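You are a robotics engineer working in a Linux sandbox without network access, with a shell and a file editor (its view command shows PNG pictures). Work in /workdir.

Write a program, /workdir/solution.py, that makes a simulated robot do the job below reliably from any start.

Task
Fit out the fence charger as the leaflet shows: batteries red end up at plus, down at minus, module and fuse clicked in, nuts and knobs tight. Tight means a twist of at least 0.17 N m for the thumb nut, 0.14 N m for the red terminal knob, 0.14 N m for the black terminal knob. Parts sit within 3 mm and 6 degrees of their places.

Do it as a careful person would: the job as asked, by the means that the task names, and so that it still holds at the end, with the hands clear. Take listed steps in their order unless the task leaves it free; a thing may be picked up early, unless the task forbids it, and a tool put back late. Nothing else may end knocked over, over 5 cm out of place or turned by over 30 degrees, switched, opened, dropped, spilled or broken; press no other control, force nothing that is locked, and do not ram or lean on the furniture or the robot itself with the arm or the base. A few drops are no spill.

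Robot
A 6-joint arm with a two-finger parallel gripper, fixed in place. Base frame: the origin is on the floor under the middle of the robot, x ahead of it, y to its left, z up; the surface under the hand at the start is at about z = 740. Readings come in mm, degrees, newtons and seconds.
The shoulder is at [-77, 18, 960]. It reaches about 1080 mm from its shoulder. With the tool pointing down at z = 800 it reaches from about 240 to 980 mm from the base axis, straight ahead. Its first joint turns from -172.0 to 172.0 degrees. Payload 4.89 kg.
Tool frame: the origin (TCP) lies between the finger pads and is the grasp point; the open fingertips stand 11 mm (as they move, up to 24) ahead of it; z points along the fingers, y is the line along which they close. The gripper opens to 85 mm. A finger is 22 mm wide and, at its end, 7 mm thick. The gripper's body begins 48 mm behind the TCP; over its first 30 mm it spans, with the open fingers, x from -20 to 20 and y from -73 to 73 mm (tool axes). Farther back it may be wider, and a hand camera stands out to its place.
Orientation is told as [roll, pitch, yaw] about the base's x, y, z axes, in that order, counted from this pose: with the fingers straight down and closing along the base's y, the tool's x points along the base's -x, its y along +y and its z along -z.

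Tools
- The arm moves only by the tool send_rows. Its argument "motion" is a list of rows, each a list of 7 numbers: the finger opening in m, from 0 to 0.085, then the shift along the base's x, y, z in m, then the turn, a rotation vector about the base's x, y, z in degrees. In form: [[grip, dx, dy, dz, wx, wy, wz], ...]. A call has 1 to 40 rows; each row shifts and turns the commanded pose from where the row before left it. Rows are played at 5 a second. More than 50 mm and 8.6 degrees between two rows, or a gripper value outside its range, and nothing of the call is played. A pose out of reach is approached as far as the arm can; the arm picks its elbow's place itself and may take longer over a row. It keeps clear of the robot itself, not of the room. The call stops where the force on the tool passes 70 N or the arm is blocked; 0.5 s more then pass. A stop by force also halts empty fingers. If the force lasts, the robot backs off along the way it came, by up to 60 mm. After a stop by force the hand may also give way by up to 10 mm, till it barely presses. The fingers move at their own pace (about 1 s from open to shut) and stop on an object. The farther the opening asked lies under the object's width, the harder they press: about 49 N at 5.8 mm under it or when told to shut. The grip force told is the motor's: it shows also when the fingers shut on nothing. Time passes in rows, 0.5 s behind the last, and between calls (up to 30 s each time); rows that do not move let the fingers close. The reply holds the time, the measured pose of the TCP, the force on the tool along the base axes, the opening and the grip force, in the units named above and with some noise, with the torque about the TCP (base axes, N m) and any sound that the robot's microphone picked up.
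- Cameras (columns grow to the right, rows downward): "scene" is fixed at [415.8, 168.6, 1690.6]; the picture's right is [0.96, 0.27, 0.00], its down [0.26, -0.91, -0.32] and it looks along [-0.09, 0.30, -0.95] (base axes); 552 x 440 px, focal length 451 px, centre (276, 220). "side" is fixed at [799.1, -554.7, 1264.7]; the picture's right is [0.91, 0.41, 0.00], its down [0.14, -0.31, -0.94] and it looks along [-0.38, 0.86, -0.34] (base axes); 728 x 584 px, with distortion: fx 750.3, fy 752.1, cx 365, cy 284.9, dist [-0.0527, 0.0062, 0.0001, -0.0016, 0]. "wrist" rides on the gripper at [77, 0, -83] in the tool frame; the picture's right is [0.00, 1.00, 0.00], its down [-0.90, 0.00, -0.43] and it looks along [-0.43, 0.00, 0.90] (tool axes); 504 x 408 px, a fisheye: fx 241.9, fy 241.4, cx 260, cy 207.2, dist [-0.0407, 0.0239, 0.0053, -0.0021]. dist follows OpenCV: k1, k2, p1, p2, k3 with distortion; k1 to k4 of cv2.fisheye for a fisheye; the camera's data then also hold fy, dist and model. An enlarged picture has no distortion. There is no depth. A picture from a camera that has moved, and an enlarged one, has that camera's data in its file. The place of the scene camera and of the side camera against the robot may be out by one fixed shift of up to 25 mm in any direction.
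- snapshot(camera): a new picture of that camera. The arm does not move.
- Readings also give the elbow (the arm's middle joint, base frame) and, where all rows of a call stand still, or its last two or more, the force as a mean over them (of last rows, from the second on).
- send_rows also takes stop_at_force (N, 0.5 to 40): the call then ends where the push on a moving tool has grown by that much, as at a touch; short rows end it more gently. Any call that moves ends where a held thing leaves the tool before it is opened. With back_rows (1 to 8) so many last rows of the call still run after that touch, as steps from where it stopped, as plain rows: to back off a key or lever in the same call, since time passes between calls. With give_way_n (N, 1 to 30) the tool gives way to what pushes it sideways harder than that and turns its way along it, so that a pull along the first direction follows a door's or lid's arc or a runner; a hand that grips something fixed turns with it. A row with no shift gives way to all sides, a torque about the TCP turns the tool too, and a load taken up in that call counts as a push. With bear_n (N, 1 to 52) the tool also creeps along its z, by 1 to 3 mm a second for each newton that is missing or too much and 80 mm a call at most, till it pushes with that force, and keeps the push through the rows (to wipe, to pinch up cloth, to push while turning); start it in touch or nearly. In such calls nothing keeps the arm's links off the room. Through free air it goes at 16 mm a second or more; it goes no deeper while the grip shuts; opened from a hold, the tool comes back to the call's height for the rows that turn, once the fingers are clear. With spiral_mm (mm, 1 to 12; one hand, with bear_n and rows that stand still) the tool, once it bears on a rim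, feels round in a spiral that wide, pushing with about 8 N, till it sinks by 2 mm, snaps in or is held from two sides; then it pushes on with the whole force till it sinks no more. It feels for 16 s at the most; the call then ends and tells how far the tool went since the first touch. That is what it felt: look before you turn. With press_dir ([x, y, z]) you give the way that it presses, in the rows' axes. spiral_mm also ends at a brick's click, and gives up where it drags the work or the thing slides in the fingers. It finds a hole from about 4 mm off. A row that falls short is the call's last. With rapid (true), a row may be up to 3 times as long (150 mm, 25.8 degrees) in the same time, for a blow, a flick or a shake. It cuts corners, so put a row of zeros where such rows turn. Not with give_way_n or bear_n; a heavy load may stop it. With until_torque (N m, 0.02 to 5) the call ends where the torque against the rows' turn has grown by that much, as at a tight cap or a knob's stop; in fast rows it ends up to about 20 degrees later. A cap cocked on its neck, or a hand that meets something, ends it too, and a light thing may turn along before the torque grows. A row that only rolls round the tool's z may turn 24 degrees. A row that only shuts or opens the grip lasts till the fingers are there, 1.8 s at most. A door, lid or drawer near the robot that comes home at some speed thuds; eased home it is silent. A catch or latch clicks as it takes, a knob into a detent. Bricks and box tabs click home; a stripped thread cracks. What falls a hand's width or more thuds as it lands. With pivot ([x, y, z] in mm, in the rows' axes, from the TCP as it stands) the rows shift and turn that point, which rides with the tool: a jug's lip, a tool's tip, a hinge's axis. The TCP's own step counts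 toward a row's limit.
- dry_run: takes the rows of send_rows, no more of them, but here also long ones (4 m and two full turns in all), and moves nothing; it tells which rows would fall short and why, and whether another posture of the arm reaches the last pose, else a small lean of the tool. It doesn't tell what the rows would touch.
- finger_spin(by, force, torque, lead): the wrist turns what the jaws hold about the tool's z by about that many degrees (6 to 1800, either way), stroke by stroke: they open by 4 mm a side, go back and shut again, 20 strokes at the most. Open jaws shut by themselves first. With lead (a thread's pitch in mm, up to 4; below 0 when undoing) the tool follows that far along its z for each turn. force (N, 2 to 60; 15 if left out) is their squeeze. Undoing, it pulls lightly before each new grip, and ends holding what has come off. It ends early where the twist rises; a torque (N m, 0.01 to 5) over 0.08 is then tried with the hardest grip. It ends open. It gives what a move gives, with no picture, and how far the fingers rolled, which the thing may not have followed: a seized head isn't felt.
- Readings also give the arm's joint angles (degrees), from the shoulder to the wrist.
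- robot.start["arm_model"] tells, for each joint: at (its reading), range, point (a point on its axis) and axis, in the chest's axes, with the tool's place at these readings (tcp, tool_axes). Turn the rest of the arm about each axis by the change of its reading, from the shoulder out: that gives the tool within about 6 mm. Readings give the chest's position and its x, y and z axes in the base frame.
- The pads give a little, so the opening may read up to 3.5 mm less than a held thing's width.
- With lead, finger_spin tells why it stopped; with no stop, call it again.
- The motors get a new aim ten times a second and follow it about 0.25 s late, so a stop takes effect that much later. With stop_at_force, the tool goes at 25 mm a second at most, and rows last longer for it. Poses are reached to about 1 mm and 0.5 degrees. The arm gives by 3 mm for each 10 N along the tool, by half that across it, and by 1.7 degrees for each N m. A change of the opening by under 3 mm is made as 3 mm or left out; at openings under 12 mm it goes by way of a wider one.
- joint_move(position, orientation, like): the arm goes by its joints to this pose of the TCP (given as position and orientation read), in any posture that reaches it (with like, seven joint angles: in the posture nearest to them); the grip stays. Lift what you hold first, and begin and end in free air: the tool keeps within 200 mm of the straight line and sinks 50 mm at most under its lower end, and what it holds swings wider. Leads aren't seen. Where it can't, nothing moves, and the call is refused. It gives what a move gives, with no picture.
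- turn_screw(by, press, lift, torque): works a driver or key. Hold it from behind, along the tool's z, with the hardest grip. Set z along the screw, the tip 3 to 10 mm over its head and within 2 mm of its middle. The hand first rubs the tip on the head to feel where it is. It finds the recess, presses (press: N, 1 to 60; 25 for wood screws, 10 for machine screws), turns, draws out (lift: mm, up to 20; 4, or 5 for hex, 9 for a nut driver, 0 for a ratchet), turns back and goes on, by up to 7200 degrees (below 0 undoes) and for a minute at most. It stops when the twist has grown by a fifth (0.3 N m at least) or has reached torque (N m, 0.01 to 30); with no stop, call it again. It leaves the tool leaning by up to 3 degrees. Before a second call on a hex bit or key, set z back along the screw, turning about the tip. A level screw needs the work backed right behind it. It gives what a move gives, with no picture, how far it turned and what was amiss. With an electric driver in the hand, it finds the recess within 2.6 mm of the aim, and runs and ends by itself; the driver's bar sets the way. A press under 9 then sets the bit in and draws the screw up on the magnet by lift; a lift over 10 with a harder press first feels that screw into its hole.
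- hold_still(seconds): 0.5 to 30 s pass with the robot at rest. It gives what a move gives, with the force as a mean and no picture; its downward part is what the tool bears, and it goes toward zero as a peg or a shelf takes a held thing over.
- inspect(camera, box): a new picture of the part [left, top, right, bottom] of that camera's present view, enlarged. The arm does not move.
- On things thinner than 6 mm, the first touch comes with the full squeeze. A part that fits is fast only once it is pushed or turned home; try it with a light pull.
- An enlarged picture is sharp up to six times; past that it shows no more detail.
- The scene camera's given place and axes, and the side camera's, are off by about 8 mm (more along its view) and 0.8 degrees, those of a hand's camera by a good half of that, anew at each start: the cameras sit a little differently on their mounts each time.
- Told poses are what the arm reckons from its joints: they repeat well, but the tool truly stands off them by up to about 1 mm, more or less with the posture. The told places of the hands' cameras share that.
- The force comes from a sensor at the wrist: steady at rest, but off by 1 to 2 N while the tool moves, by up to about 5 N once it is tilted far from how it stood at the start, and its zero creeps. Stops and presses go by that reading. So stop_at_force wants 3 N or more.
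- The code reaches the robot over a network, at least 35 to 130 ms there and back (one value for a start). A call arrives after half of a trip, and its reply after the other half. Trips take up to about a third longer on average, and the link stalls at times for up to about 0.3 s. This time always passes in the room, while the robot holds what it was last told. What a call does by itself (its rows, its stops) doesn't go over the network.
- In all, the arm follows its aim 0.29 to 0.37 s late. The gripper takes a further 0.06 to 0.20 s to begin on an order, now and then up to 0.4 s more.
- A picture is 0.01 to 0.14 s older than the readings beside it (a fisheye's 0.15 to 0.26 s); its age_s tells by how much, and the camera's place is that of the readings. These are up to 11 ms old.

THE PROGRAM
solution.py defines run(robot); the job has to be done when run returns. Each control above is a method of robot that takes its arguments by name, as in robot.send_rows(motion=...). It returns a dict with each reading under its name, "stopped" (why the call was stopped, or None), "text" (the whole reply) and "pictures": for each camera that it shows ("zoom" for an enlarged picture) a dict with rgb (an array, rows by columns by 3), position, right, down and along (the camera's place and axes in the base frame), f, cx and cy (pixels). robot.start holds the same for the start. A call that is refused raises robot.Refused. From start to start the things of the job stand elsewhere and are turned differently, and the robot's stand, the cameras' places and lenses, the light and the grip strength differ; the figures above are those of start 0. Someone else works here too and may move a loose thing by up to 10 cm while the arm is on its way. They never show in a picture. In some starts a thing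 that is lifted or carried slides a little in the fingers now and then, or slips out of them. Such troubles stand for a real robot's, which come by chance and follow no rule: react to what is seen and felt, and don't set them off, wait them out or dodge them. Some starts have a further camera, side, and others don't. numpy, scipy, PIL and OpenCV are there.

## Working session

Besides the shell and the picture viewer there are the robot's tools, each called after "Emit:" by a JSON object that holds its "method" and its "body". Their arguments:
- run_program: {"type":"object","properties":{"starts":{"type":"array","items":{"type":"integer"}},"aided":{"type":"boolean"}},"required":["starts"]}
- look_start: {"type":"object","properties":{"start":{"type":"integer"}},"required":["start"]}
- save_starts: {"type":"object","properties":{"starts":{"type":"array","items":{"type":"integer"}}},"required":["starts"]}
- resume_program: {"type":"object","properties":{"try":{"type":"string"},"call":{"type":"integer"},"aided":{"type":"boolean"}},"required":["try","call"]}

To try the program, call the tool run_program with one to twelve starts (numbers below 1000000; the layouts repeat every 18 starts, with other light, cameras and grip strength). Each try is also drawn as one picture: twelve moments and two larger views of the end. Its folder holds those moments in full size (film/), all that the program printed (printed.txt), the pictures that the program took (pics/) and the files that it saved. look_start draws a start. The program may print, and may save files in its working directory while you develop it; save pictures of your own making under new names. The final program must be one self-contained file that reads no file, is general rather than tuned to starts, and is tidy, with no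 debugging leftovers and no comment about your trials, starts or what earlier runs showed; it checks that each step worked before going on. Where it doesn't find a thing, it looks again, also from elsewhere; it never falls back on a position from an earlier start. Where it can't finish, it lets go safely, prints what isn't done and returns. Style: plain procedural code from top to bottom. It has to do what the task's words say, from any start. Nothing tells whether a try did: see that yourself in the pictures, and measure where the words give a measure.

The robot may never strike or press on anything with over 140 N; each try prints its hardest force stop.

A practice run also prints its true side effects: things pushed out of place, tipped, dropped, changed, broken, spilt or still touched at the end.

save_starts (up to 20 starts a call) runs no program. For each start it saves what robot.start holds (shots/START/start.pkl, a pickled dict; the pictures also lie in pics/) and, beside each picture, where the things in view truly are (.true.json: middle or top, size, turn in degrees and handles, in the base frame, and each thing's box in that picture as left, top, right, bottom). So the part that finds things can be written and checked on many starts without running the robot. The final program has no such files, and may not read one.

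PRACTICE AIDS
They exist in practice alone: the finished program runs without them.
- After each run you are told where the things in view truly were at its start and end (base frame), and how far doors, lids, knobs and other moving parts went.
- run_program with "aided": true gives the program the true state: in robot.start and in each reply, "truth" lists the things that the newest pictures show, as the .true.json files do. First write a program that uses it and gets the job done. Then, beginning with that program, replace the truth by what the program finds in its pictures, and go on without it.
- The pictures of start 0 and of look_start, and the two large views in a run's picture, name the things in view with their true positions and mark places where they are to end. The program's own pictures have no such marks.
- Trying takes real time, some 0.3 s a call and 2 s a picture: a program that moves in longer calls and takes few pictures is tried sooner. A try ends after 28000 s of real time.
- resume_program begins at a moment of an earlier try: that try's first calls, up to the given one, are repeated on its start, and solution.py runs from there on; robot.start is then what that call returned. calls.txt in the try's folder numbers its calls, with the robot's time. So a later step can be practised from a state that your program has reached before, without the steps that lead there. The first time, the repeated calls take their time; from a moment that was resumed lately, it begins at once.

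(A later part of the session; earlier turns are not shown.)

```bash
cd /workdir && sed -n 1,420p p2.py
```

```text
# ------------------------------------------------------------------ the hand, the arm and the room they need
# The spin is the angle of the arm's last joint; at 0 the camera is on the robot's side of the hand.

DOWN = turn(180 * Y)
GRIP_AHEAD = 18.3  # from the TCP to where the tool's axis crosses that of a gripped part
HOVER = 55.
MOST_SPIN = 163.
HAND_BALLS = np.array(
    [(0, y, z, 25) for y in (-20, 0, 20) for z in (-70, -88)] + [(0, 0, z, 46) for z in range(-125, -280, -25)]
    + [(81, 0, -97, 24), (55, 0, -105, 18)] + [(-44, y, z, 20) for y in (-10, 10) for z in (-92, -112)], float)


def tip_of(gap):
    return 57 * np.sqrt(1 - ((gap / 2 - 6.2) / 57) ** 2) - 33


@functools.lru_cache
def finger_pieces(gap):
    """Points that fill the convex pieces of both fingers, in the tool's frame."""
    half, tip = gap / 2, tip_of(gap)
    ends = [((11, half, half + 7.5, tip), (11, half, half + 7.5, tip - 6), 2),
            ((11, half, half + 14, tip - 6), (11, half, half + 14, tip - 34), 6),
            ((13, half, half + 16, tip - 34), (21, half, half + 32, tip - 47), 3),
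            ((21, half, half + 32, tip - 47), (22, 20, 73, -85), 6)]
    return [np.array([(x, side * y, z) for wide, inner, outer, z in np.linspace(near, far, count)
                      for x in np.linspace(-wide, wide, 5) for y in np.linspace(inner, outer, 3)])
            for side in (-1, 1) for near, far, count in ends]


def arm_frame(position, direction):
    """The wrist's middle, the normal of the arm's plane, and the tool's x at no spin."""
    wrist = position - 242 * direction
    reach = (wrist - W['shoulder'])[:2]
    normal = towards(heading(reach) + 90 - np.degrees(np.arcsin(134 / max(norm(reach), 135))))
    across = np.cross(normal, direction)
    return wrist, normal, across / norm(across)


def oriented(position, x, z):
    pose = shift(position)
    pose[:3, :3] = np.c_[x, np.cross(z, x), z]
    return pose


def stance(position, direction, spin):
    return oriented(position, turn(spin * direction)[:3, :3] @ arm_frame(position, direction)[2], direction)


def spin_of(tool):
    x, _, z, position = tool[:3].T
    across = arm_frame(position, z)[2]
    return np.degrees(np.arctan2(np.cross(across, x) @ z, across @ x))


def arm_balls(tool):
    """Balls that fill the wrist and the forearm; None out of reach."""
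    wrist, normal, across = arm_frame(tool[:3, 3], tool[:3, 2])
    end = wrist + 100 * across - 127 * normal
    ahead = np.cross(normal, Z)
    out, up = (end - W['shoulder']) @ ahead, end[2] - W['shoulder'][2]
    span = np.hypot(out, up)
    if not (230 < span < 803 and out > 120):
        return None
    rise = np.arctan2(up, out) + np.arccos((425 ** 2 + span ** 2 - 392 ** 2) / (850 * span))
    elbow = W['shoulder'] + 425 * (np.cos(rise) * ahead + np.sin(rise) * Z)
    middles = np.vstack([np.linspace(wrist, wrist + 120 * across, 4), np.linspace(end + 127 * normal, end, 4),
                         np.linspace(end, elbow, 8)])
    return np.c_[middles, np.full(len(middles), 50)]


def bound(pose, points, is_round=False):
    """A box, or a cylinder about z, round points given in that pose."""
    low, high = points.min(0), points.max(0)
    return inv(pose @ shift((low + high) / 2)), (high - low) / 2, is_round


def bounds_of(kind, pose):
    return [bound(pose, piece['points'], kind in ROUND or len(piece['points']) == 72) for piece in solids_of(kind)]


def obstacles(but=None):
    """What the hand must keep clear of. Beyond both ends of the kit anything may stand."""
    things = [('case', W['case'])] + fitted_parts() + [(t['kind'], t['pose']) for t in W['things'] if t is not but]
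    bounds = [b for kind, pose in things for b in bounds_of(kind, pose)] + W['felt']
    bounds.append(bound(W['leaflet'] @ turn(-20 * X), block(424, 4, 0, 284, y=1)))
    bounds.append(bound(W['leaflet'], block(424, 100, 0, 267, y=145)))
    bounds.append(bound(W['leaflet'], block(424, 50, 0, 135, y=75)))
    for end, side in zip(W['ends'], (-1, 1)):
        bounds.append(bound(W['bench'], block(400, 800, 0, 232, x=end + side * 310)))
    bounds.append(bound(raised(W['bench'], W['table'] - W['bench'][2, 3]), block(4000, 4000, -500, 0)))
    return [np.array(column) for column in zip(*bounds)]


def distances(points, bounds):
    """From each bound to each point; below 0 inside."""
    inverses, halves, is_round = bounds
    q = abs(points @ inverses[:, :3, :3].transpose(0, 2, 1) + inverses[:, None, :3, 3])
    q[is_round, :, 0], q[is_round, :, 1] = np.hypot(q[is_round, :, 0], q[is_round, :, 1]), 0
    q -= halves[:, None]
    return norm(np.maximum(q, 0), axis=2) + np.minimum(q.max(2), 0)


def clearance(tool, gap, bounds, load=None):
    """The least distance of hand, arm and load from the bounds, up to 30."""
    arm = arm_balls(tool)
    if arm is None:
        return -99.
    balls = np.vstack([np.c_[apply(tool, HAND_BALLS[:, :3]), HAND_BALLS[:, 3]], arm])
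    points = apply(tool, np.vstack(finger_pieces(round(gap)) + ([] if load is None else [load])))
    middle = points.mean(0)
    near = distances(middle[None], bounds)[:, 0] < norm(points - middle, axis=1).max() + 30
    return min((distances(balls[:, :3], bounds) - balls[:, 3]).min(),
               distances(points, [column[near] for column in bounds]).min(initial=30.))


def tightness(tool, width, opening, bounds):
    """The cost of going straight down to a pose, and of working the fingers there; endless if they do not fit."""
    if clearance(tool, width, bounds) < .7 or clearance(tool, opening, bounds) < .7:
        return np.inf
    room = min(clearance(raised(tool, height), opening, bounds) for height in (5, 18, 36, HOVER))
    return max(0., 12 / room - 2) if room > 1.2 else np.inf


def awkwardness(tool):
    """The cost of the hand's lean and spin; endless past their limits."""
    back = -tool[:3, 2]
    lean, spin = np.degrees(np.arccos(min(back[2], 1))), abs(spin_of(tool))
    aside = abs(wrap(heading(back) - heading(W['shoulder'] - tool[:3, 3])))
    if lean > 63 or spin > MOST_SPIN or (lean > 22 and aside > 100):
        return np.inf
    return spin / 200 + lean / 45 * (aside / 60) ** 2


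def cheapest(options, judge):
    """The option whose own cost and judged cost are least together, or None."""
    best = None
    for option in sorted(options, key=lambda option: option['cost']):
        if option['cost'] >= (best['cost'] if best else np.inf):
            break
        cost = option['cost'] + judge(option)
        if cost < (best['cost'] if best else np.inf):
            best = dict(option, cost=cost)
    return best


# ------------------------------------------------------------------ moving

STILL = np.zeros(6)


def note(reply):
    W['tool'] = shift(reply['position']) @ DOWN
    W['tool'][:3, :3] = Rotation.from_euler('xyz', reply['orientation'], degrees=True).as_matrix() @ DOWN[:3, :3]
    W['gap'], W['squeeze'] = reply['finger_gap'], reply['grip_force']
    W['force'] = np.array(reply.get('mean force', reply['wrist_force']))
    W['twist'] = reply['wrist_torque'][2]
    W['heard'] += str(reply.get('heard', ''))
    return reply


def send(steps, **options):
    """Plays twists as rows; gives the reason if they were stopped."""
    for first in range(0, len(steps), 40):
        rows = [[W['opening'] / 1000, *map(float, step[:3] / 1000), *map(float, step[3:])]
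                for step in steps[first:first + 40]]
        stopped = note(W['robot'].send_rows(motion=rows, **options))['stopped']
        if W['held'] and ('left the tool' in (stopped or '') or W['gap'] < W['held']['width'] - 4.5):
            kind, W['held'] = W['held']['kind'], None
            raise RuntimeError(f'the {kind} slipped out of the fingers')
        if stopped:
            return stopped
    return None


def jaws(opening, pause=0):
    W['opening'] = float(np.clip(opening, 0, 85))
    for _ in range(3):
        send([STILL] * (1 + pause))
        if abs(W['gap'] - W['opening']) < 2 or (W['gap'] > W['opening'] and W['squeeze'] > 10):
            break


def steps_along(poses):
    return [twist_between(a, b) for a, b in zip(poses, poses[1:])]


def line(a, b, stride=42.):
    """Poses one row apart from a to b, between which the last joint turns evenly."""
    first, last = (np.r_[pose[:3, 3], pose[:3, 2], spin_of(pose)] for pose in (a, b))
    count = max(1, norm(last[:3] - first[:3]) / stride, norm(twist_between(a, b)[3:]) / 8.2)
    while True:
        poses = [stance(s[:3], s[3:6] / norm(s[3:6]), s[6]) for s in np.linspace(first, last, int(np.ceil(count)) + 1)]
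        widest = max(norm(step[3:]) for step in steps_along(poses))
        if widest < 8.4:
            return poses
        count = np.ceil(count) * widest / 8.2


def move(goal, stride=42., pause=0, **options):
    return send(steps_along(line(W['tool'], goal, stride)) + [STILL] * pause, **options)


def settle(goal):
    """A short free move that ends exactly at the goal."""
    for _ in range(3):
        miss = twist_between(W['tool'], goal)
        if norm(miss[:3]) < .6 and norm(miss[3:]) < .3:
            break
        if move(goal, 20., pause=1):
            raise RuntimeError('the hand met something')


def lower(depth, force=4., stride=1.5):
    """Goes straight down, but no farther than to a touch. True if there was one."""
    count = max(1, int(np.ceil(depth / stride)))
    return bool(send([np.r_[-depth / count * Z, 0, 0, 0]] * count + [STILL] * 2, stop_at_force=force))


def height_over(pose):
    return W['tool'][2, 3] - pose[2, 3]


def ease(zero):
    """Gives way to the force on the hand till the reading is back at its zero."""
    for _ in range(4):
        force, along = W['force'] - zero, W['tool'][:3, 2]
        if norm(force) < 2:
            break
        send([np.r_[.14 * (force + (force @ along) * along), 0, 0, 0], STILL, STILL])


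def load_points():
    held = W['held']
    return held and np.vstack(corners_at([(held['kind'], inv(held['hold']))]))[::3]


def travel(goal, opening=None):
    """Goes to a pose by the shortest clear way, lifting the hand and drawing it in as need be."""
    start, bounds, load = W['tool'], obstacles(), load_points()
    if opening is not None:
        W['opening'] = float(opening)
    gaps = {W['gap']} if W['held'] else {W['gap'], W['opening']}

    def room(pose):
        return min(clearance(pose, gap, bounds, load) for gap in gaps)

    def via(pose, height, inwards):
        place = pose[:3, 3] + inwards * towards(heading(W['shoulder'] - pose[:3, 3]))
        return stance(np.r_[place[:2], max(place[2], W['table'] + height)], pose[:3, 2], spin_of(pose))

    wanted = min(22., room(start) - 1, room(goal) - 1)
    ways = [[start, goal]] + [[start, via(start, height, inwards), via(goal, height, inwards), goal]
                              for height in (130, 170, 220, 290, 370) for inwards in (0, 70, 160)]
    best, best_room = None, min(wanted, 2.)
    for way in ways:
        poses = [start] + [pose for a, b in zip(way, way[1:]) if norm(twist_between(a, b)) > .01
                           for pose in line(a, b)[1:]]
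        halves = [nudged(a, step / 2) for a, step in zip(poses, steps_along(poses))]
        least = wanted
        for pose in halves + poses:
            least = min(least, room(pose))
            if least < best_room:
                break
        else:
            best, best_room = poses, least
            if least >= wanted:
                break
    if best is None:
        raise RuntimeError('there is no clear way for the hand')
    if send(steps_along(best) + [STILL] * 2):
        raise RuntimeError('the hand met something on its way')


def withdraw(height=HOVER):
    move(raised(W['tool'], height), 20., pause=2)


# ------------------------------------------------------------------ looking

def hand_view(points, least_half=42.):
    """An enlarged picture from the hand camera that takes in these points."""
    lens = W['lens']
    c = apply(inv(W['tool'] @ W['camera'] @ W['mount']), points)
    off = np.maximum(norm(c[:, :2], axis=1), 1e-6)
    pixels = [lens['cx'], lens['cy']] + c[:, :2] * (lens['f'] * np.arctan2(off, c[:, 2]) / off)[:, None]
    half = np.clip(np.ptp(pixels, axis=0).max() / 2 + 10, least_half, max(least_half, 140))
    middle = np.clip((pixels.min(0) + pixels.max(0)) / 2, half, np.array(lens['rgb'].shape[1::-1]) - half)
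    reply = W['robot'].inspect(camera='wrist', box=[int(edge) for edge in (*(middle - half), *(middle + half))])
    view = view_of(reply['pictures']['zoom'], True)
    view['hand'] = [apply(W['tool'], points) for points in finger_pieces(round(W['gap']))]
    view['screens'] = [planes_of(points) for points in view['hand']]
    return view


def look_at(target, distance, swing=0., slant=13., half=110.):
    """A view of a point, slanted from the vertical and swung round from the robot's side, or as near as can be."""
    options = []
    for farther, steeper, round_by in itertools.product((0, 50, 110), (0, 12, 25), (0, 30, -30, 60, -60)):
        facing = turn((heading(target - W['shoulder']) - 11 + swing + round_by) * Z)
        eye = target + (facing @ turn(-(slant + steeper) * Y))[:3, 2] * (distance + farther)
        tool = facing @ turn((13 - slant - steeper) * Y) @ DOWN
        tool[:3, 3] = eye - apply(tool, W['camera'][:3, 3])
        if abs(spin_of(tool)) < MOST_SPIN:
            options.append(dict(tool=tool, cost=farther / 60 + steeper / 12 + abs(round_by) / 40))
    bounds = obstacles()
    best = cheapest(options, lambda option: 0 if clearance(option['tool'], 85, bounds) > 20 else np.inf)
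    if best is None:
        return None
    travel(best['tool'], 85)
    return hand_view(target[None], half)


def set_case(pose):
    """Keeps the case's pose, and a frame under it whose y points away from the robot."""
    W['case'] = pose
    away = np.sign(pose[:3, 1] @ (pose[:3, 3] - W['shoulder']))
    return raised(pose @ turn(90 * (1 - away) * Z), -CASE_HEIGHT)


def search_places():
    reach = np.mean([norm((W['tool'][:3, 3] - W['shoulder'])[:2]), 750])
    ahead = heading(W['tool'][:3, 3] - W['shoulder'])
    return [np.r_[(W['shoulder'] + reach * towards(ahead + by))[:2], W['table']] for by in (0, -35, 35, -70, 70, -105)]


def find_case():
    """Finds the case, first roughly with the fixed camera, then with the hand camera."""
    middle, _, area = green_patch(view_of(W['robot'].snapshot(camera='scene')['pictures']['scene'], False))
    for place in [middle] * int(area > 12000) + search_places():
        for _ in range(2):
            view = look_at(place, 470, half=135)
            pose, support = case_in(view) if view else (None, 0.)
            if support > .5:
                W['bench'] = set_case(pose)
                W['leaflet'] = W['bench'] @ shift(70 * Y)
                return
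            place, _, area = green_patch(view) if view else (None, 0., 0.)
            if area < 3000:
                break
    raise RuntimeError('the case is not to be seen')


def press_point(point, most_depth):
    """Touches a point from above with the shut fingertips; gives the height at which they met something."""
    bounds = obstacles()
    options = [dict(tool=stance(point + tip_of(0) * Z, -Z, spin), cost=abs(spin - spin_of(W['tool'])) / 200)
               for spin in range(-150, 151, 15)]
    best = cheapest(options, lambda option: tightness(raised(option['tool'], 4), 0, 0, bounds))
    if best is None:
        raise RuntimeError('there is no room to press')
    travel(raised(best['tool'], 30), 0)
    settle(raised(best['tool'], 7))
    lower(7 + most_depth, stride=1.)
    return W['tool'][2, 3] - tip_of(0)


def calibrate():
    """Measures the case and the hand camera's seat from four sides and by a touch, and reads the signs."""
    for _ in range(3):
        middle = W['case'][:3, 3]
        views = [look_at(middle, *where, half=130) for where in ((340, 0, 0), (330, 95, 6), (330, -95, 6), (300, 0, 35))]
        views = [view for view in views if view]
        pose, support = W['case'], 0.
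        for reach in (9., 5., 3.):
            pose, support = refine('case', pose, views, FREE[[0, 1, 2, 5]], reach, calibrate=True)
        signs = [sign for sign in (plus_bores(view, pose) for view in views) if sign]
        if support > .7 and signs and signs.count(signs[0]) == len(signs):
            W['table'] = pose[2, 3] - CASE_HEIGHT
            W['bench'] = set_case(pose)
            W['leaflet'] = W['bench'] @ shift(70 * Y)
            find_leaflet()
            error = press_point(apply(pose, [94, -3, 0]), 6) - pose[2, 3]
            withdraw()
            print('calibrated', support, 'touch error', error)
            if abs(error) < 4:
                W['table'] += error
                W['leaflet'] = raised(W['leaflet'], error)
                W['bench'] = set_case(refine('case', raised(pose, error), views, ON_TABLE, 3., calibrate=True)[0])
                W['plus'] = signs[0]
                return
        W['mount'] = np.eye(4)
        find_case()
    raise RuntimeError('the case could not be measured')


def find_leaflet():
    """Finds the leaflet's stand; till then it is taken to be right behind the case."""
    for swing, distance in ((0, 520), (-30, 560), (30, 560)):
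        view = look_at(apply(W['bench'], 130 * Y), distance, swing, 30, 140)
        if view:
            poses = [W['bench'] @ shift(150 * Y) @ turn(yaw * Z) for yaw in np.arange(-35, 36, 2.5)]
            pose, score = best_match('leaflet', poses, view, 150, planes_at([('case', W['case'])]), 6.)
            print('leaflet', score)
            if score > .45:
                W['leaflet'] = pose
                return


def track_case(view):
    """Follows the case's small shifts; False if it is not where it was."""
    others = planes_at(fitted_parts() + ([(W['held']['kind'], W['tool'] @ inv(W['held']['hold']))] if W['held'] else []))
    pose, support = refine('case', W['case'], [view], ON_TABLE * [[.1], [.1], [.03]], 3., others)
    print('  case', twist_between(W['case'], pose).round(2), round(support, 2))
    if support > .55:
        W['case'] = pose
    return support > .55


def refind_case():
    """Looks at the case from above and finds it anew if it has been moved."""
    for swing in (0, 50, -50):
        view = look_at(W['case'][:3, 3], 380, swing, half=130)
        if view and track_case(view):
            return view
        if view:
            poses = [W['case'] @ turn(yaw * Z) for yaw in range(-45, 46, 3)]
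            pose, score = best_match('case', poses, view, 130, planes_at(fitted_parts()), 6.)
            if score > .5:
```

```bash
cd /workdir && sed -n 420,940p p2.py
```

```text
            if score > .5:
                W['case'] = pose
                return view
    raise RuntimeError('the case is not to be seen')


def place_of(thing):
    return middle_of(thing['kind'], thing['pose'])


def take_in(view):
    """Brings the list of loose things, and that of the bare spots on the table, up to date from a view."""
    found, shown = things_in(view)
    plain = cv2.erode(np.uint8(shown), np.ones((31, 31), np.uint8), borderValue=0)

    def in_plain_sight(thing):
        return sample(plain, project(view, place_of(thing))[None, None])[0, 0] > 0

    things = [dict(thing, view=view) for thing in found]
    for old in W['things']:
        same = [new for new in things if new['kind'] == old['kind'] and norm(place_of(new) - place_of(old)) < 25]
        if not in_plain_sight(old):
            things = [new for new in things if not any(new is other for other in same)] + [old]
        elif not same:
            pose, score = best_match(old['kind'], [old['pose']], view, 4)
            if score > LEAST_SCORE.get(old['kind'], .55) - .08:
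                things.append(dict(old, pose=pose, score=score, view=view))
    W['things'] = []
    for thing in sorted(things, key=lambda t: (list(PATCHES).index(t['kind']), -t['score'])):
        place = place_of(thing)
        if thing['kind'] == 'holder':
            spare = any(t['kind'] == 'holder' for t in W['things']) or any(norm(place - spot) < 90 for spot in W['tray'])
        else:
            spare = any((planes @ np.r_[place, 1]).max() < 4 for t in W['things']
                        for planes in planes_at([(t['kind'], t['pose'])]))
        if not spare and norm(place - W['case'][:3, 3]) < 700:
            W['things'].append(thing)
    for thing in W['things']:
        if thing['kind'] == 'battery' and not W['fitted'] and all(norm(place_of(thing) - spot) > 40 for spot in W['tray']):
            W['tray'].append(place_of(thing))
            cell = shift(apply(thing['pose'], 30 * Z) * [1, 1, 0]) @ turn(heading(thing['pose'][:3, 0]) * Z)
            W['felt'].append(bound(raised(cell, W['table']), block(76, 96, 0, 6)))
    spots = apply(W['bench'], level_grid(-200 * Y, 320, 40).reshape(-1, 3))
    pixels = project(view, spots[:, None] + level_grid(np.zeros(3), 60, 10).reshape(-1, 3))
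    bare = (sample(colour_map(view, 'wood'), pixels) > .5).mean(1) > .97
    for number in np.flatnonzero(in_frame(view, pixels).all(1)):
        W['bare'][number] = spots[number] if bare[number] else None


def along_bench(thing):
    return apply(inv(W['bench']), place_of(thing))[0]


SURVEY = [(300, -60), (0, -90), (-300, -30), (150, 110), (-150, -280), (200, -300), (480, -200), (480, 100),
          (-450, -220), (-450, 130), (-150, 130)]


def survey(places, swing=0.):
    for x, y in places:
        view = look_at(apply(W['bench'], [x, y, 0]), 460, swing)
        if view:
            take_in(view)
    spread = [along_bench(t) for t in W['things'] if t['kind'] in ('battery', 'cover') and t['score'] > .7]
    W['ends'] = [min([W['ends'][0]] + spread), max([W['ends'][1]] + spread)]


def find(kind):
    """A loose part of this kind, confirmed by a closer look. The table is searched if none is known."""
    def merit(thing):
        outside = not W['ends'][0] - 60 < along_bench(thing) < W['ends'][1] + 60
        return thing['score'] - .3 * outside - .15 * thing.get('failures', 0) - norm(place_of(thing) - W['shoulder']) / 2e3

    for swing, place in [(0, None)] + list(itertools.product((0, 55), SURVEY)):
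        if place:
            survey([place], swing)
        for _ in range(4):
            guess = max((t for t in W['things'] if t['kind'] == kind), key=merit, default=None)
            if guess is None:
                break
            view = look_at(place_of(guess), 290, swing)
            if view:
                take_in(view)
            seen = [t for t in W['things'] if t['kind'] == kind and t['view'] is view]
            if seen:
                thing = min(seen, key=lambda t: norm(place_of(t) - place_of(guess)))
                if norm(place_of(thing) - place_of(guess)) < 60:
                    W['ends'] = [min(W['ends'][0], along_bench(thing)), max(W['ends'][1], along_bench(thing))]
                    return thing
            W['things'] = [t for t in W['things'] if t is not guess]
    raise LookupError(f'no loose {kind} is to be seen')


def height_on(kind, seat, view):
    """How far over its seat a part stands in a view; None if it is not there."""
    others = planes_at([('case', W['case'])] * (kind != 'battery') + [
        (k, pose) for k, pose in fitted_parts() if norm(pose[:3, 3] - (W['case'] @ seat)[:3, 3]) > 1])
    if kind == 'battery':
        others = others + planes_at([('case', W['case'])])
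    poses = [raised(W['case'] @ seat, height) for height in np.arange(0, ENTRY[kind] + 3, 2.)]
    pose, score = best_match(kind, poses, view, 0, others, freedoms=FREE[:3] * [[.03], [.03], [1]])
    height = pose[2, 3] - poses[0][2, 3]
    print('  seen', kind, 'height', round(height, 1), 'score', round(score, 2))
    return height if score > .4 else None


# ------------------------------------------------------------------ choosing grips

def open_seats(kind):
    if kind == 'battery':
        seats = [shift([*bore, -BORE_DEPTH]) if plus else shift([*bore, BATTERY_LENGTH - BORE_DEPTH]) @ UPTURNED
                 for bore, plus in zip(BORES, W['plus'])]
    else:
        seats = SEATS[kind]
    return [seat for seat in seats if not any(k == kind and norm(s[:2, 3] - seat[:2, 3]) < 1 for k, s in W['fitted'])]


def turns_of(kind):
    """The turns about its own axis after which a part is the same."""
    return [turn(angle * Z) for angle in range(0, 360, 15 if kind in ROUND else 180)]


def grips_on(thing):
    """The ways in which the hand can take a thing where it lies, easiest first."""
    kind, pose = thing['kind'], thing['pose']
    (thin, wide), heights = GRIPS[kind]
    axis = pose[:3, 2]
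    standing = abs(axis[2]) > .7
    length = np.vstack([piece['points'] for piece in solids_of(kind)])[:, 2].max()
    leans = (0, 35, -35, 45, -45, 55, -55) if not standing else (0, 45, -45) if kind == 'battery' else (0,)
    if standing and kind in ROUND:
        closings = [(pose[:3, :3] @ towards(angle), thin, leans) for angle in range(0, 180, 15)]
    else:
        closings = [(pose[:3, 1], thin, leans), (pose[:3, 0], wide, leans), (axis, length, (0,))]
    bounds, grips = obstacles(but=thing), []
    for (closing, width, leans), sign in itertools.product(closings, (1, -1)):
        for lean in leans if width and abs(closing[2]) < .2 else ():
            z = turn(lean * closing)[:3, :3] @ -Z
            height = length / 2 if closing is axis else heights[int(z @ axis > -.5) + int(z @ axis > .5)]
            tool = oriented(pose[:3, 3] + height * axis - GRIP_AHEAD * z, np.cross(sign * closing, z), z)
            lowest = apply(tool, finger_pieces(round(width))[0])[:, 2].min() - W['table']
            tool = raised(tool, max(0., 1.5 - lowest))
            options = [dict(tool=raised(tool, lift), opening=width + spare, width=width,
                            cost=awkwardness(tool) + lift / 3 + (16 - spare) / 8 + 2 * (closing is axis))
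                       for spare in (16, 11, 8) for lift in ((0, 9) if kind == 'module' and not standing else (0,))]
            grip = cheapest(options, lambda option: tightness(option['tool'], width, option['opening'], bounds))
            if grip:
                grips.append(dict(grip, hold=inv(pose) @ grip['tool'], kind=kind, origin=pose))
    return sorted(grips, key=lambda grip: grip['cost'])


def placing_for(grip, bounds):
    """The best open seat for a gripped part, with how far short of it the hand has to let go."""
    kind, options = grip['kind'], []
    for seat, own_turn in itertools.product(open_seats(kind), turns_of(kind)):
        tool = W['case'] @ seat @ own_turn @ grip['hold']
        cost = awkwardness(tool) + (900 - norm(tool[:3, 3] + GRIP_AHEAD * tool[:3, 2] - W['shoulder'])) / 40 * (kind == 'battery')
        for short in (10, 15, 20, 25, 29) if kind == 'battery' else (6,) if kind in THREADED else (0,):
            options.append(dict(seat=seat @ own_turn, short=short, tool=raised(tool, short), cost=cost + short / 6))
    return cheapest(options, lambda option: tightness(option['tool'], grip['width'], grip['width'] + 6, bounds))


def better_rest_for(grip, bounds):
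    """A pose on a bare spot from which the gripped part will be easier to take for its seat."""
    kind, options = grip['kind'], []
    spots = [spot for spot in W['bare'].values() if spot is not None
             and np.sort(distances(spot[None] + 10 * Z, bounds)[:, 0])[1] > 65]
    top_first = open_seats(kind)[0][2, 2] > 0
    for spot in sorted(spots, key=lambda spot: norm(spot - apply(W['bench'], -170 * Y)))[:5]:
        facing = turn((heading(W['shoulder'] - spot) + (90 if top_first else -90)) * Z)
        for (orientation, height, _), own_turn in itertools.product(RESTS[kind], turns_of(kind)):
            lying = abs(orientation[2, 2]) < .5
            if (lying == (kind in ('battery', 'module', 'fuse')) and orientation[2, 2] > -.5
                    and not (kind == 'battery' and height > 20)):
                aligned = turn((-90 - heading(orientation[:3, 2])) * Z) if lying else UPRIGHT
                pose = shift(spot + height * Z) @ facing @ aligned @ orientation @ own_turn @ shift(-20 * Z * lying)
                tool = pose @ grip['hold']
                if abs(tool[2, 1]) < .1:
                    options.append(dict(pose=pose, tool=tool, cost=awkwardness(tool)))
    return cheapest(options, lambda option: tightness(option['tool'], grip['width'], grip['width'] + 12, bounds))


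def plan_for(thing):
    """A grip that takes a part straight to a seat, or else one that takes it to a better place on the table."""
    grips, bounds = grips_on(thing), obstacles(but=thing)
    plans = []
    for grip in grips:
        placing = placing_for(grip, bounds)
        if placing:
            plans.append((grip['cost'] + placing['cost'], grip))
        if len(plans) == 3:
            break
    if plans:
        grip = min(plans, key=lambda plan: plan[0])[1]
        if grip['cost'] < grips[0]['cost'] + 4 or thing['kind'] not in ('module', 'fuse'):
            return grip, None
    for easy in grips:
        rest = better_rest_for(easy, bounds)
        if rest:
            return easy, rest['pose']
    if plans:
        return grip, None
    raise RuntimeError(f'there is no room to grip the {thing["kind"]}')


# ------------------------------------------------------------------ handling parts

def pick_up(thing, grip):
    kind = thing['kind']
    travel(raised(grip['tool'], HOVER), grip['opening'])
    view = hand_view(np.vstack(corners_at([(kind, thing['pose'])])), 55)
    others = planes_at([('case', W['case'])] + [(t['kind'], t['pose']) for t in W['things'] if t is not thing])
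    pose, score = best_match(kind, [thing['pose']], view, 6, others)
    print('  close look', twist_between(thing['pose'], pose).round(1), round(score, 2))
    if score < LEAST_SCORE.get(kind, .55) - .1:
        raise RuntimeError(f'the {kind} is no longer where it was')
    if kind == 'battery':
        pose = refine(kind, pose, [view, thing['view']], FREE[[0, 1, 2, 5]], 3., others)[0]
    thing['pose'] = pose
    tool = pose @ grip['hold']
    if tightness(tool, grip['width'], grip['opening'], obstacles(but=thing)) == np.inf and norm(tool[:3, 3] - grip['tool'][:3, 3]) > 2:
        raise RuntimeError(f'the {kind} has to be taken another way')
    settle(raised(tool, 36))
    touched = lower(32, 5., 4.)
    if not touched:
        settle(raised(tool, 4))
        touched = lower(4, 4., 1.)
    if touched and height_over(tool) > 2.5:
        for side in (-1, 1):
            tip = apply(W['tool'], [0, side * (W['gap'] / 2 + 5), tip_of(W['gap']) - 3])
            W['felt'].append(bound(shift(tip), block(3, 3, -10, 0)))
        raise RuntimeError(f'something is in the way of the fingers at the {kind}')
    if touched:
        move(raised(W['tool'], 1.5), pause=1)
    hold = inv(pose) @ W['tool']
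    jaws(grip['width'] - 9, pause=2)
    print('  gripped', kind, 'gap', W['gap'], 'force', W['force'].round(1), 'touched', touched)
    if abs(W['gap'] - grip['width'] + .5) > 3.5:
        jaws(grip['opening'])
        raise RuntimeError(f'the fingers did not get hold of the {kind}')
    W['things'] = [t for t in W['things'] if t is not thing]
    W['held'] = dict(grip, hold=hold, origin=pose)
    send([np.r_[3 * Z, 0, 0, 0]] * 3 + [np.r_[12 * Z, 0, 0, 0]] * 4)


def measure_hold():
    """Measures how the held part sits between the fingers."""
    held = W['held']
    kind, expected = held['kind'], W['tool'] @ inv(held['hold'])
    x, y, z = W['tool'][:3, :3].T
    pinch = apply(W['tool'], GRIP_AHEAD * Z)
    view = hand_view(np.vstack(corners_at([(kind, expected)])))
    none = np.zeros(3)
    freedoms = np.array([np.r_[.15 * x, none], np.r_[.15 * z, none], np.r_[.05 * y, none],
                         np.r_[.2 * np.radians(np.cross(y, expected[:3, 3] - pinch)), .2 * y], np.r_[none, .05 * z]])
    pose, support = refine(kind, expected, [view], freedoms, 2.5)
    if support < .7:
        poses = [shift(pinch) @ turn(angle * y) @ shift(-pinch) @ expected for angle in range(-40, 41, 5)]
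        other = best_match(kind, poses, view, 10, plane=W['tool'] @ ON_SIDE, freedoms=freedoms)[0]
        other, other_support = refine(kind, other, [view], freedoms, 1.5)
        if other_support > support + .1:
            pose, support = other, other_support
    print('  hold', (inv(W['tool']) @ pose)[:3, 3].round(1) - inv(held['hold'])[:3, 3].round(1), (W['tool'][:3, :3].T @ twist_between(expected, pose)[3:]).round(1), round(support, 2))
    if support > .4:
        held['hold'] = inv(pose) @ W['tool']


def let_go(spare=12):
    width, W['held'] = W['held']['width'], None
    jaws(width + spare, pause=1)


def set_down(pose):
    """Stands the held part on the table, or back where it came from."""
    kind = W['held']['kind']
    travel(raised(pose @ W['held']['hold'], HOVER))
    measure_hold()
    tool = pose @ W['held']['hold']
    settle(raised(tool, 14))
    zero = W['force']
    lower(16)
    ease(zero)
    let_go(9)
    withdraw()
    W['things'].append(dict(kind=kind, pose=pose, score=.9, view=None))


OFFSETS = [(0, 0)] + [(radius, angle) for radius, step in ((1.1, 60), (2.2, 30)) for angle in range(0, 360, step)]


def line_up():
    """Carries the held part over an open seat and measures both there; gives the placing."""
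    kind = W['held']['kind']
    for _ in range(4):
        placing = placing_for(W['held'], obstacles())
        if placing is None:
            raise RuntimeError(f'the {kind} cannot reach its seat in this grip')
        seated = W['case'] @ placing['seat']
        above = raised(seated @ W['held']['hold'], ENTRY[kind] + 45)
        aside = -125 * W['bench'][:3, 1] * (kind == 'cover')  # the cover would hide the case
        travel(shift(aside) @ above)
        around = level_grid(np.r_[seated[:2, 3], W['case'][2, 3]], 70, 140).reshape(-1, 3)
        if not track_case(hand_view(around)):
            raise RuntimeError('the case is no longer where it was')
        if aside.any():
            travel(above)
        before = W['held']['hold']
        measure_hold()
        change = twist_between(before, W['held']['hold'])
        if norm(change[:3]) < 5 and norm(change[3:]) < 6:
            return placing
    raise RuntimeError(f'the {kind} does not sit still in the fingers')


def feel_in(placing):
    """Lowers the held part into or onto its seat. Where it lands on the rim, it is tried round about."""
    kind, entry = W['held']['kind'], ENTRY[W['held']['kind']]
    for number, (radius, angle) in enumerate(OFFSETS):
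        goal = shift(radius * towards(angle)) @ W['case'] @ placing['seat'] @ W['held']['hold']
        settle(raised(goal, entry + 3.5))
        zero = W['force']
        lower(entry + 3.5 - placing['short'], 4.5)
        left = height_over(goal)
        print('  try', number, 'in by', round(entry - left, 1), 'force', (W['force'] - zero).round(1), 'off', twist_between(goal, W['tool'])[:2].round(1), W['heard'])
        if left < entry - 1.3:
            return goal, zero
        move(raised(W['tool'], 4), pause=1)
        if number % 4 == 1:
            measure_hold()
    withdraw(30)
    raise RuntimeError(f'the {kind} does not go onto its seat')


def push(force, zero, most_depth):
    """Pushes down step by step till something snaps in or the force is reached. True after a snap."""
    start = W['tool']
    for _ in range(16):
        if 'snap' in W['heard'] or W['force'][2] - zero[2] > force or -height_over(start) > most_depth:
            break
        send([np.r_[-1.1 * Z, 0, 0, 0]] * 2 + [STILL] * 2)
        print('    push', round(-height_over(start), 1), (W['force'] - zero).round(1), W['heard'])
    ease(zero)
    return 'snap' in W['heard']


def press_home(kind, seat, height, force):
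    """Presses on a part's top with the fingertips; gives how far over its seat it then is."""
    top = np.vstack(corners_at([(kind, W['case'] @ seat)]))[:, 2].max()
    zero = W['force']
    press_point(np.r_[(W['case'] @ seat)[:2, 3], top + height], height + 4)
    push(force, zero * [1, 1, 0], height + 4)
    left = W['tool'][2, 3] - tip_of(0) - top
    withdraw()
    print('  pressed', kind, round(left, 1))
    return left


def roll(angle, step=24., **options):
    count = int(np.ceil(abs(angle) / step))
    return send([np.r_[0, 0, 0, angle / count * W['tool'][:3, 2]]] * count + [STILL], **options)


def screw_home(kind, seat):
    """Runs a nut or knob down its thread, stroke by stroke, and tightens it."""
    width = GRIPS[kind][0][0]
    place = (W['case'] @ seat)[:3, 3] + ((3.5 if kind == 'nut' else 6.) + tip_of(width)) * Z
    bounds = obstacles()
    free = [spin for spin in range(-160, 161, 10) if clearance(stance(place, -Z, spin), width + 9, bounds) > 2.5]
    arcs = np.split(free, np.flatnonzero(np.diff(free) > 10) + 1)
    arc = max(arcs, key=len)
    if len(arc) < 5:
        raise RuntimeError(f'there is no room to turn the {kind}')
    first, last = arc[0] + 4, arc[-1] - 4
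    W['opening'] = width + 9.
    if W['tool'][2, 2] > -.99 or not first <= spin_of(W['tool']) <= last:
        withdraw(40)
        travel(stance(place + 45 * Z, -Z, first))
    spin = spin_of(W['tool'])
    settle(stance(np.r_[place[:2], W['tool'][2, 3]], -Z, spin))
    if lower(W['tool'][2, 3] - place[2], 5., 4.):
        raise RuntimeError(f'something is in the way of the fingers at the {kind}')
    turned, twist = 0., 0.
    for _ in range(int(4000 / (last - first)) + 2):
        if spin_of(W['tool']) > first + 5:
            roll(first - spin_of(W['tool']))
        if norm(W['tool'][:3, 3] - place) > 1.3:
            settle(stance(place, -Z, spin_of(W['tool'])))
        zero, rest = W['force'], W['twist']
        jaws(width - 5)
        if W['squeeze'] < 10:
            break
        begun = spin_of(W['tool'])
        stopped = roll(last - begun, until_torque=.1)
        turned += spin_of(W['tool']) - begun
        print('  stroke', round(turned), 'twist', round(W['twist'] - rest, 3), 'force', (W['force'] - zero).round(1), 'gap', W['gap'], stopped, W['heard'])
        jaws(width + 8)
        if 'torque' in (stopped or ''):
            twist = tighten(width, first, last)
            if twist > TIGHT:
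                break
    withdraw()
    print('  screwed', kind, round(turned), round(twist, 2))
    if twist < TIGHT:
        raise RuntimeError(f'the {kind} does not come tight')
    return turned


def tighten(width, first, last):
    """Turns on in small steps with the hardest grip; gives the twist reached."""
    if spin_of(W['tool']) > last - 70:
        roll(max(first, last - 90) - spin_of(W['tool']))
    rest = np.mean([note(W['robot'].hold_still(seconds=.5))['wrist_torque'][2] for _ in range(2)])
    jaws(width - 9, pause=1)
    twist = 0.
    slack = 0
    while twist <= TIGHT and slack < 6 and spin_of(W['tool']) < last - 3:
        roll(5. if twist < .15 else 2.5)
        twist = W['twist'] - rest
        slack = slack + 1 if twist < .06 else 0
        print('    tighten', round(spin_of(W['tool']), 1), round(twist, 3), W['gap'], W['heard'])
    jaws(width + 8, pause=1)
    return twist


def put_in(kind):
    """Takes the held part to a seat and makes it fast there."""
    placing = line_up()
    seat = placing['seat']
    W['heard'] = ''
    goal, zero = feel_in(placing)
    if kind in ('module', 'fuse'):
        push(46., zero, ENTRY[kind] + 3)
    elif kind in ('battery', 'cover'):
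        for _ in range(3):
            left = height_over(goal) - placing['short']
            if left > 1.5:
                ease(zero)
                lower(left, 8.)
                print('  again', round(height_over(goal) - placing['short'], 1), (W['force'] - zero).round(1))
    ease(zero)
    let_go(8 if kind in THREADED else 6)
    if kind in THREADED:
        screw_home(kind, seat)
    else:
        withdraw()
    parts = np.vstack(corners_at([(kind, W['case'] @ seat)]))
    height = height_on(kind, seat, hand_view(parts, 60))
    if height is None:
        height = height_on(kind, seat, look_at(parts.mean(0), 220, 0, 30, 70))
    if height is None:
        raise RuntimeError(f'the {kind} is not on its seat')
    if kind in ('module', 'fuse') and 'snap' not in W['heard'] or kind in ('battery', 'cover') and height > 2.5:
        height = press_home(kind, seat, max(height, 0), 48. if kind in ('module', 'fuse') else 25.)
    W['fitted'].append((kind, seat))
    print('fitted', kind, round(height, 1))


def free_the_hand():
    """Puts a held part back where it came from and lifts the hand clear."""
    if W['tool'][2, 3] < W['table'] + 130:
        if not W['held'] and W['opening'] < W['gap']:
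            jaws(W['gap'] + 8)
        withdraw()
    if W['held']:
        set_down(W['held']['origin'])


def fit(kind):
    """Fits one part of this kind, starting afresh whenever something goes amiss."""
    for attempt in range(8):
        try:
            if attempt:
                free_the_hand()
                refind_case()
            thing = find(kind)
            grip, rest = plan_for(thing)
            print(kind, 'at', place_of(thing).round(), round(thing['score'], 2), 'grip', grip['width'], grip['opening'], round(grip['cost'], 1), 'rest', rest is not None)
            pick_up(thing, grip)
            if rest is not None:
                set_down(rest)
                continue
            put_in(kind)
            return
        except RuntimeError as trouble:
            print(f'Trying again: {trouble}.')
    raise LookupError(f'the {kind} could not be fitted')


# ------------------------------------------------------------------ the job

ORDER = ['battery'] * 6 + ['cover', 'nut', 'nut', 'module', 'fuse', 'red knob', 'black knob']


def begin(robot):
    W.clear()
    W.update(robot=robot, mount=np.eye(4), table=740., wood=np.float32([.39, -.44, 4.5]), heard='', held=None,
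             things=[], fitted=[], felt=[], tray=[], bare={}, ends=[-300., 300.], lens=robot.start['pictures']['wrist'],
             shoulder=np.array(robot.start['chest position']) + robot.start['arm_model']['point'][0])
    note(robot.start)
    W['opening'] = min(85., W['gap'])
    W['camera'] = inv(W['tool']) @ view_of(W['lens'], True)['told']
    W['case'] = W['bench'] = W['leaflet'] = shift(-1000 * Z)


def run(robot):
    begin(robot)
    try:
        find_case()
        calibrate()
        survey(SURVEY[:3])
        for kind in ORDER:
            fit(kind)
    except (RuntimeError, LookupError, robot.Refused) as trouble:
        print(f'Stopped: {trouble}.')
    free_the_hand()
    refind_case()
    print('not done:', ORDER[len(W['fitted']):])
```

```bash
cd /workdir && cat dev.py dbg.py ed.py solution.py; ls; ls runs; nproc
```

```text
"""Development wrapper: logs calls and state."""
import pickle,time,copy,builtins,traceback,sys,os
import numpy as np
import core
from core import W
LOG=[]; N=[0]; T0=[time.time()]; CLOCK=[0.]
def state():
    s={k:v for k,v in W.items() if k not in('robot','lens','things')}
    s['things']=[dict(t,view=None) for t in W.get('things',[])]
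    return copy.deepcopy(s)
class Proxy:
    def __init__(s,robot): s.r=robot; s.start=robot.start; s.Refused=robot.Refused
    def __getattr__(s,name):
        f=getattr(s.r,name)
        def call(**k):
            r=f(**k); N[0]+=1; CLOCK[0]=r.get('clock',CLOCK[0])
            e=dict(n=N[0],name=name,args={a:b for a,b in k.items() if a!='motion'},rows=len(k.get('motion',[])),reply={a:b for a,b in r.items() if a not in('pictures','text')},by=[x.name for x in traceback.extract_stack()[-5:-1]])
            if name in('inspect','snapshot'): e['state']=state()
            if r.get('stopped') or r.get('heard'): e['text']=r['text']
            LOG.append(e); return r
        return call
def go(robot,resume=None):
    out=open('log.txt','w')
    def pr(*a):
        line=f'{N[0]} {CLOCK[0]:.0f}s '+' '.join(str(x) for x in a); out.write(line+'\n'); out.flush()
        if str(a[0]).startswith(('Trying','Stopped','not done','Not done','Done')): builtins.print(line)
    core.print=pr
    np.set_printoptions(suppress=True,precision=2,linewidth=200)
    fit=core.fit
    def logged(*a):
        LOG.append(dict(n=N[0],name='fit',state=state())); pr('== fit',a); pickle.dump(LOG,open('log.pkl','wb')); return fit(*a)
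    core.fit=logged
    p=Proxy(robot); LOG.append(dict(n=0,name='start',reply={'truth':robot.start.get('truth')}))
    try:
        if resume: resume(p)
        else: core.run(p)
    except Exception:
        pr('Stopped: CRASH',traceback.format_exc()[-900:])
    finally:
        LOG.append(dict(n=N[0],name='end',state=state())); pickle.dump(LOG,open('log.pkl','wb')); core.fit=fit
        builtins.print('calls',N[0],'clock',CLOCK[0],'real',round(time.time()-T0[0]),'cpu',round(time.process_time()))
import pickle,json,glob,sys,numpy as np,cv2
from PIL import Image
import core
from core import *
from show import tiles
np.set_printoptions(suppress=True,precision=2,linewidth=200)
def load(run):
    d=glob.glob(f'runs/{run}')[0] if '_' in run else None
    L=pickle.load(open(d+'/log.pkl','rb')); return d,L
def view(d,L,n):
    e=[e for e in L if e['n']==n and 'state' in e and e['name'] in('inspect','snapshot')][0]
    k=[x['n'] for x in L if x['name']=='inspect'].index(n); f=sorted(glob.glob(f'{d}/pics/*_zoom.png'),key=lambda f:int(f.split('/')[-1].split('_')[0]))[k]; j=json.load(open(f[:-4]+'.json'))
    j['rgb']=np.array(Image.open(f).convert('RGB')); W.clear(); W.update(e['state'])
    v=view_of(j,'zoom' in f); v['hand']=[apply(W['tool'],p) for p in finger_pieces(round(W['gap']))]; v['screens']=[planes_of(p) for p in v['hand']]
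    v['truth']=e['reply'].get('truth'); v['im']=j['rgb'].copy(); v['by']=e['by']; return v
def draw(v,kind,pose,col=(0,255,255),others=()):
    _,u,_,_,seen=outline(kind,pose,v,others)
    for q in u[seen]: cv2.circle(v['im'],tuple(np.round(q*4).astype(int)),4,col,-1,shift=2)
def after(L,n): return [e for e in L if e['n']>=n and 'state' in e and (e['n']>n or e['name'] in('fit','end'))][0]['state']
def overlay(d,L,n):
    v=view(d,L,n); s=after(L,n); held=[(W['held']['kind'],W['tool']@inv(s['held']['hold'] if s['held'] else W['held']['hold']))] if W['held'] else []
    o=planes_at(fitted_parts()+held)
    draw(v,'case',s['case'],others=o); draw(v,'leaflet',s['leaflet'],(255,0,0),planes_at([('case',s['case'])]))
    for k,p in held: draw(v,k,p,(255,255,0))
    for t in s['things']: draw(v,t['kind'],t['pose'],(255,0,255))
    return v['im'],f'{d[5:]} {n} {v["by"][-2]}'
if __name__=='__main__':
    ims=[]
    for a in sys.argv[2:]:
        r,ns=a.split(':'); d,L=load(r)
        ims+=[overlay(d,L,int(n)) for n in ns.split(',')]
    tiles(ims,min(4,len(ims)),int(sys.argv[1]),'v/a.png')
def edit(path,*pairs):
    s=open(path).read()
    for a,b in zip(pairs[::2],pairs[1::2]):
        assert s.count(a)==1,(s.count(a),a)
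        s=s.replace(a,b)
    open(path,'w').write(s)
    open('/workdir/core.py','w').write(open('/workdir/p1.py').read()+open('/workdir/p2.py').read())
def between(path,a,b,new):
    s=open(path).read(); assert s.count(a)==1,(s.count(a),a); i=s.index(a); j=s.index(b,i+1)
    open(path,'w').write(s[:i]+new+s[j:]); edit(path)
import sys; sys.path.insert(0,'/workdir')
import dev
def run(robot): dev.go(robot)
__pycache__
cal.pkl
core.py
dbg.py
dev.py
ed.py
geo.py
geo2.py
geo3.py
lay.py
lib0.py
mont.py
p1.py
p2.py
pics
runs
shots
show.py
solution.py
start0
t1.py
t10.py
t11.py
t12.py
t13.py
t14.py
t2.py
t3.py
t4.py
t5.py
t6.py
t7.py
t8.py
t9.py
v
vis.py
x0.npy
002_start0
003_start0
004_start0
005_start0
006_start0
007_start0
008_start19
008_start20
008_start21
008_start22
008_start23
008_start24
008_start25
008_start26
008_start27
008_start28
008_start29
008_start30
009_start0
009_start1
010_start1
010_start10
010_start11
010_start15
010_start2
010_start3
010_start4
010_start5
010_start6
010_start7
010_start8
010_start9
2
```

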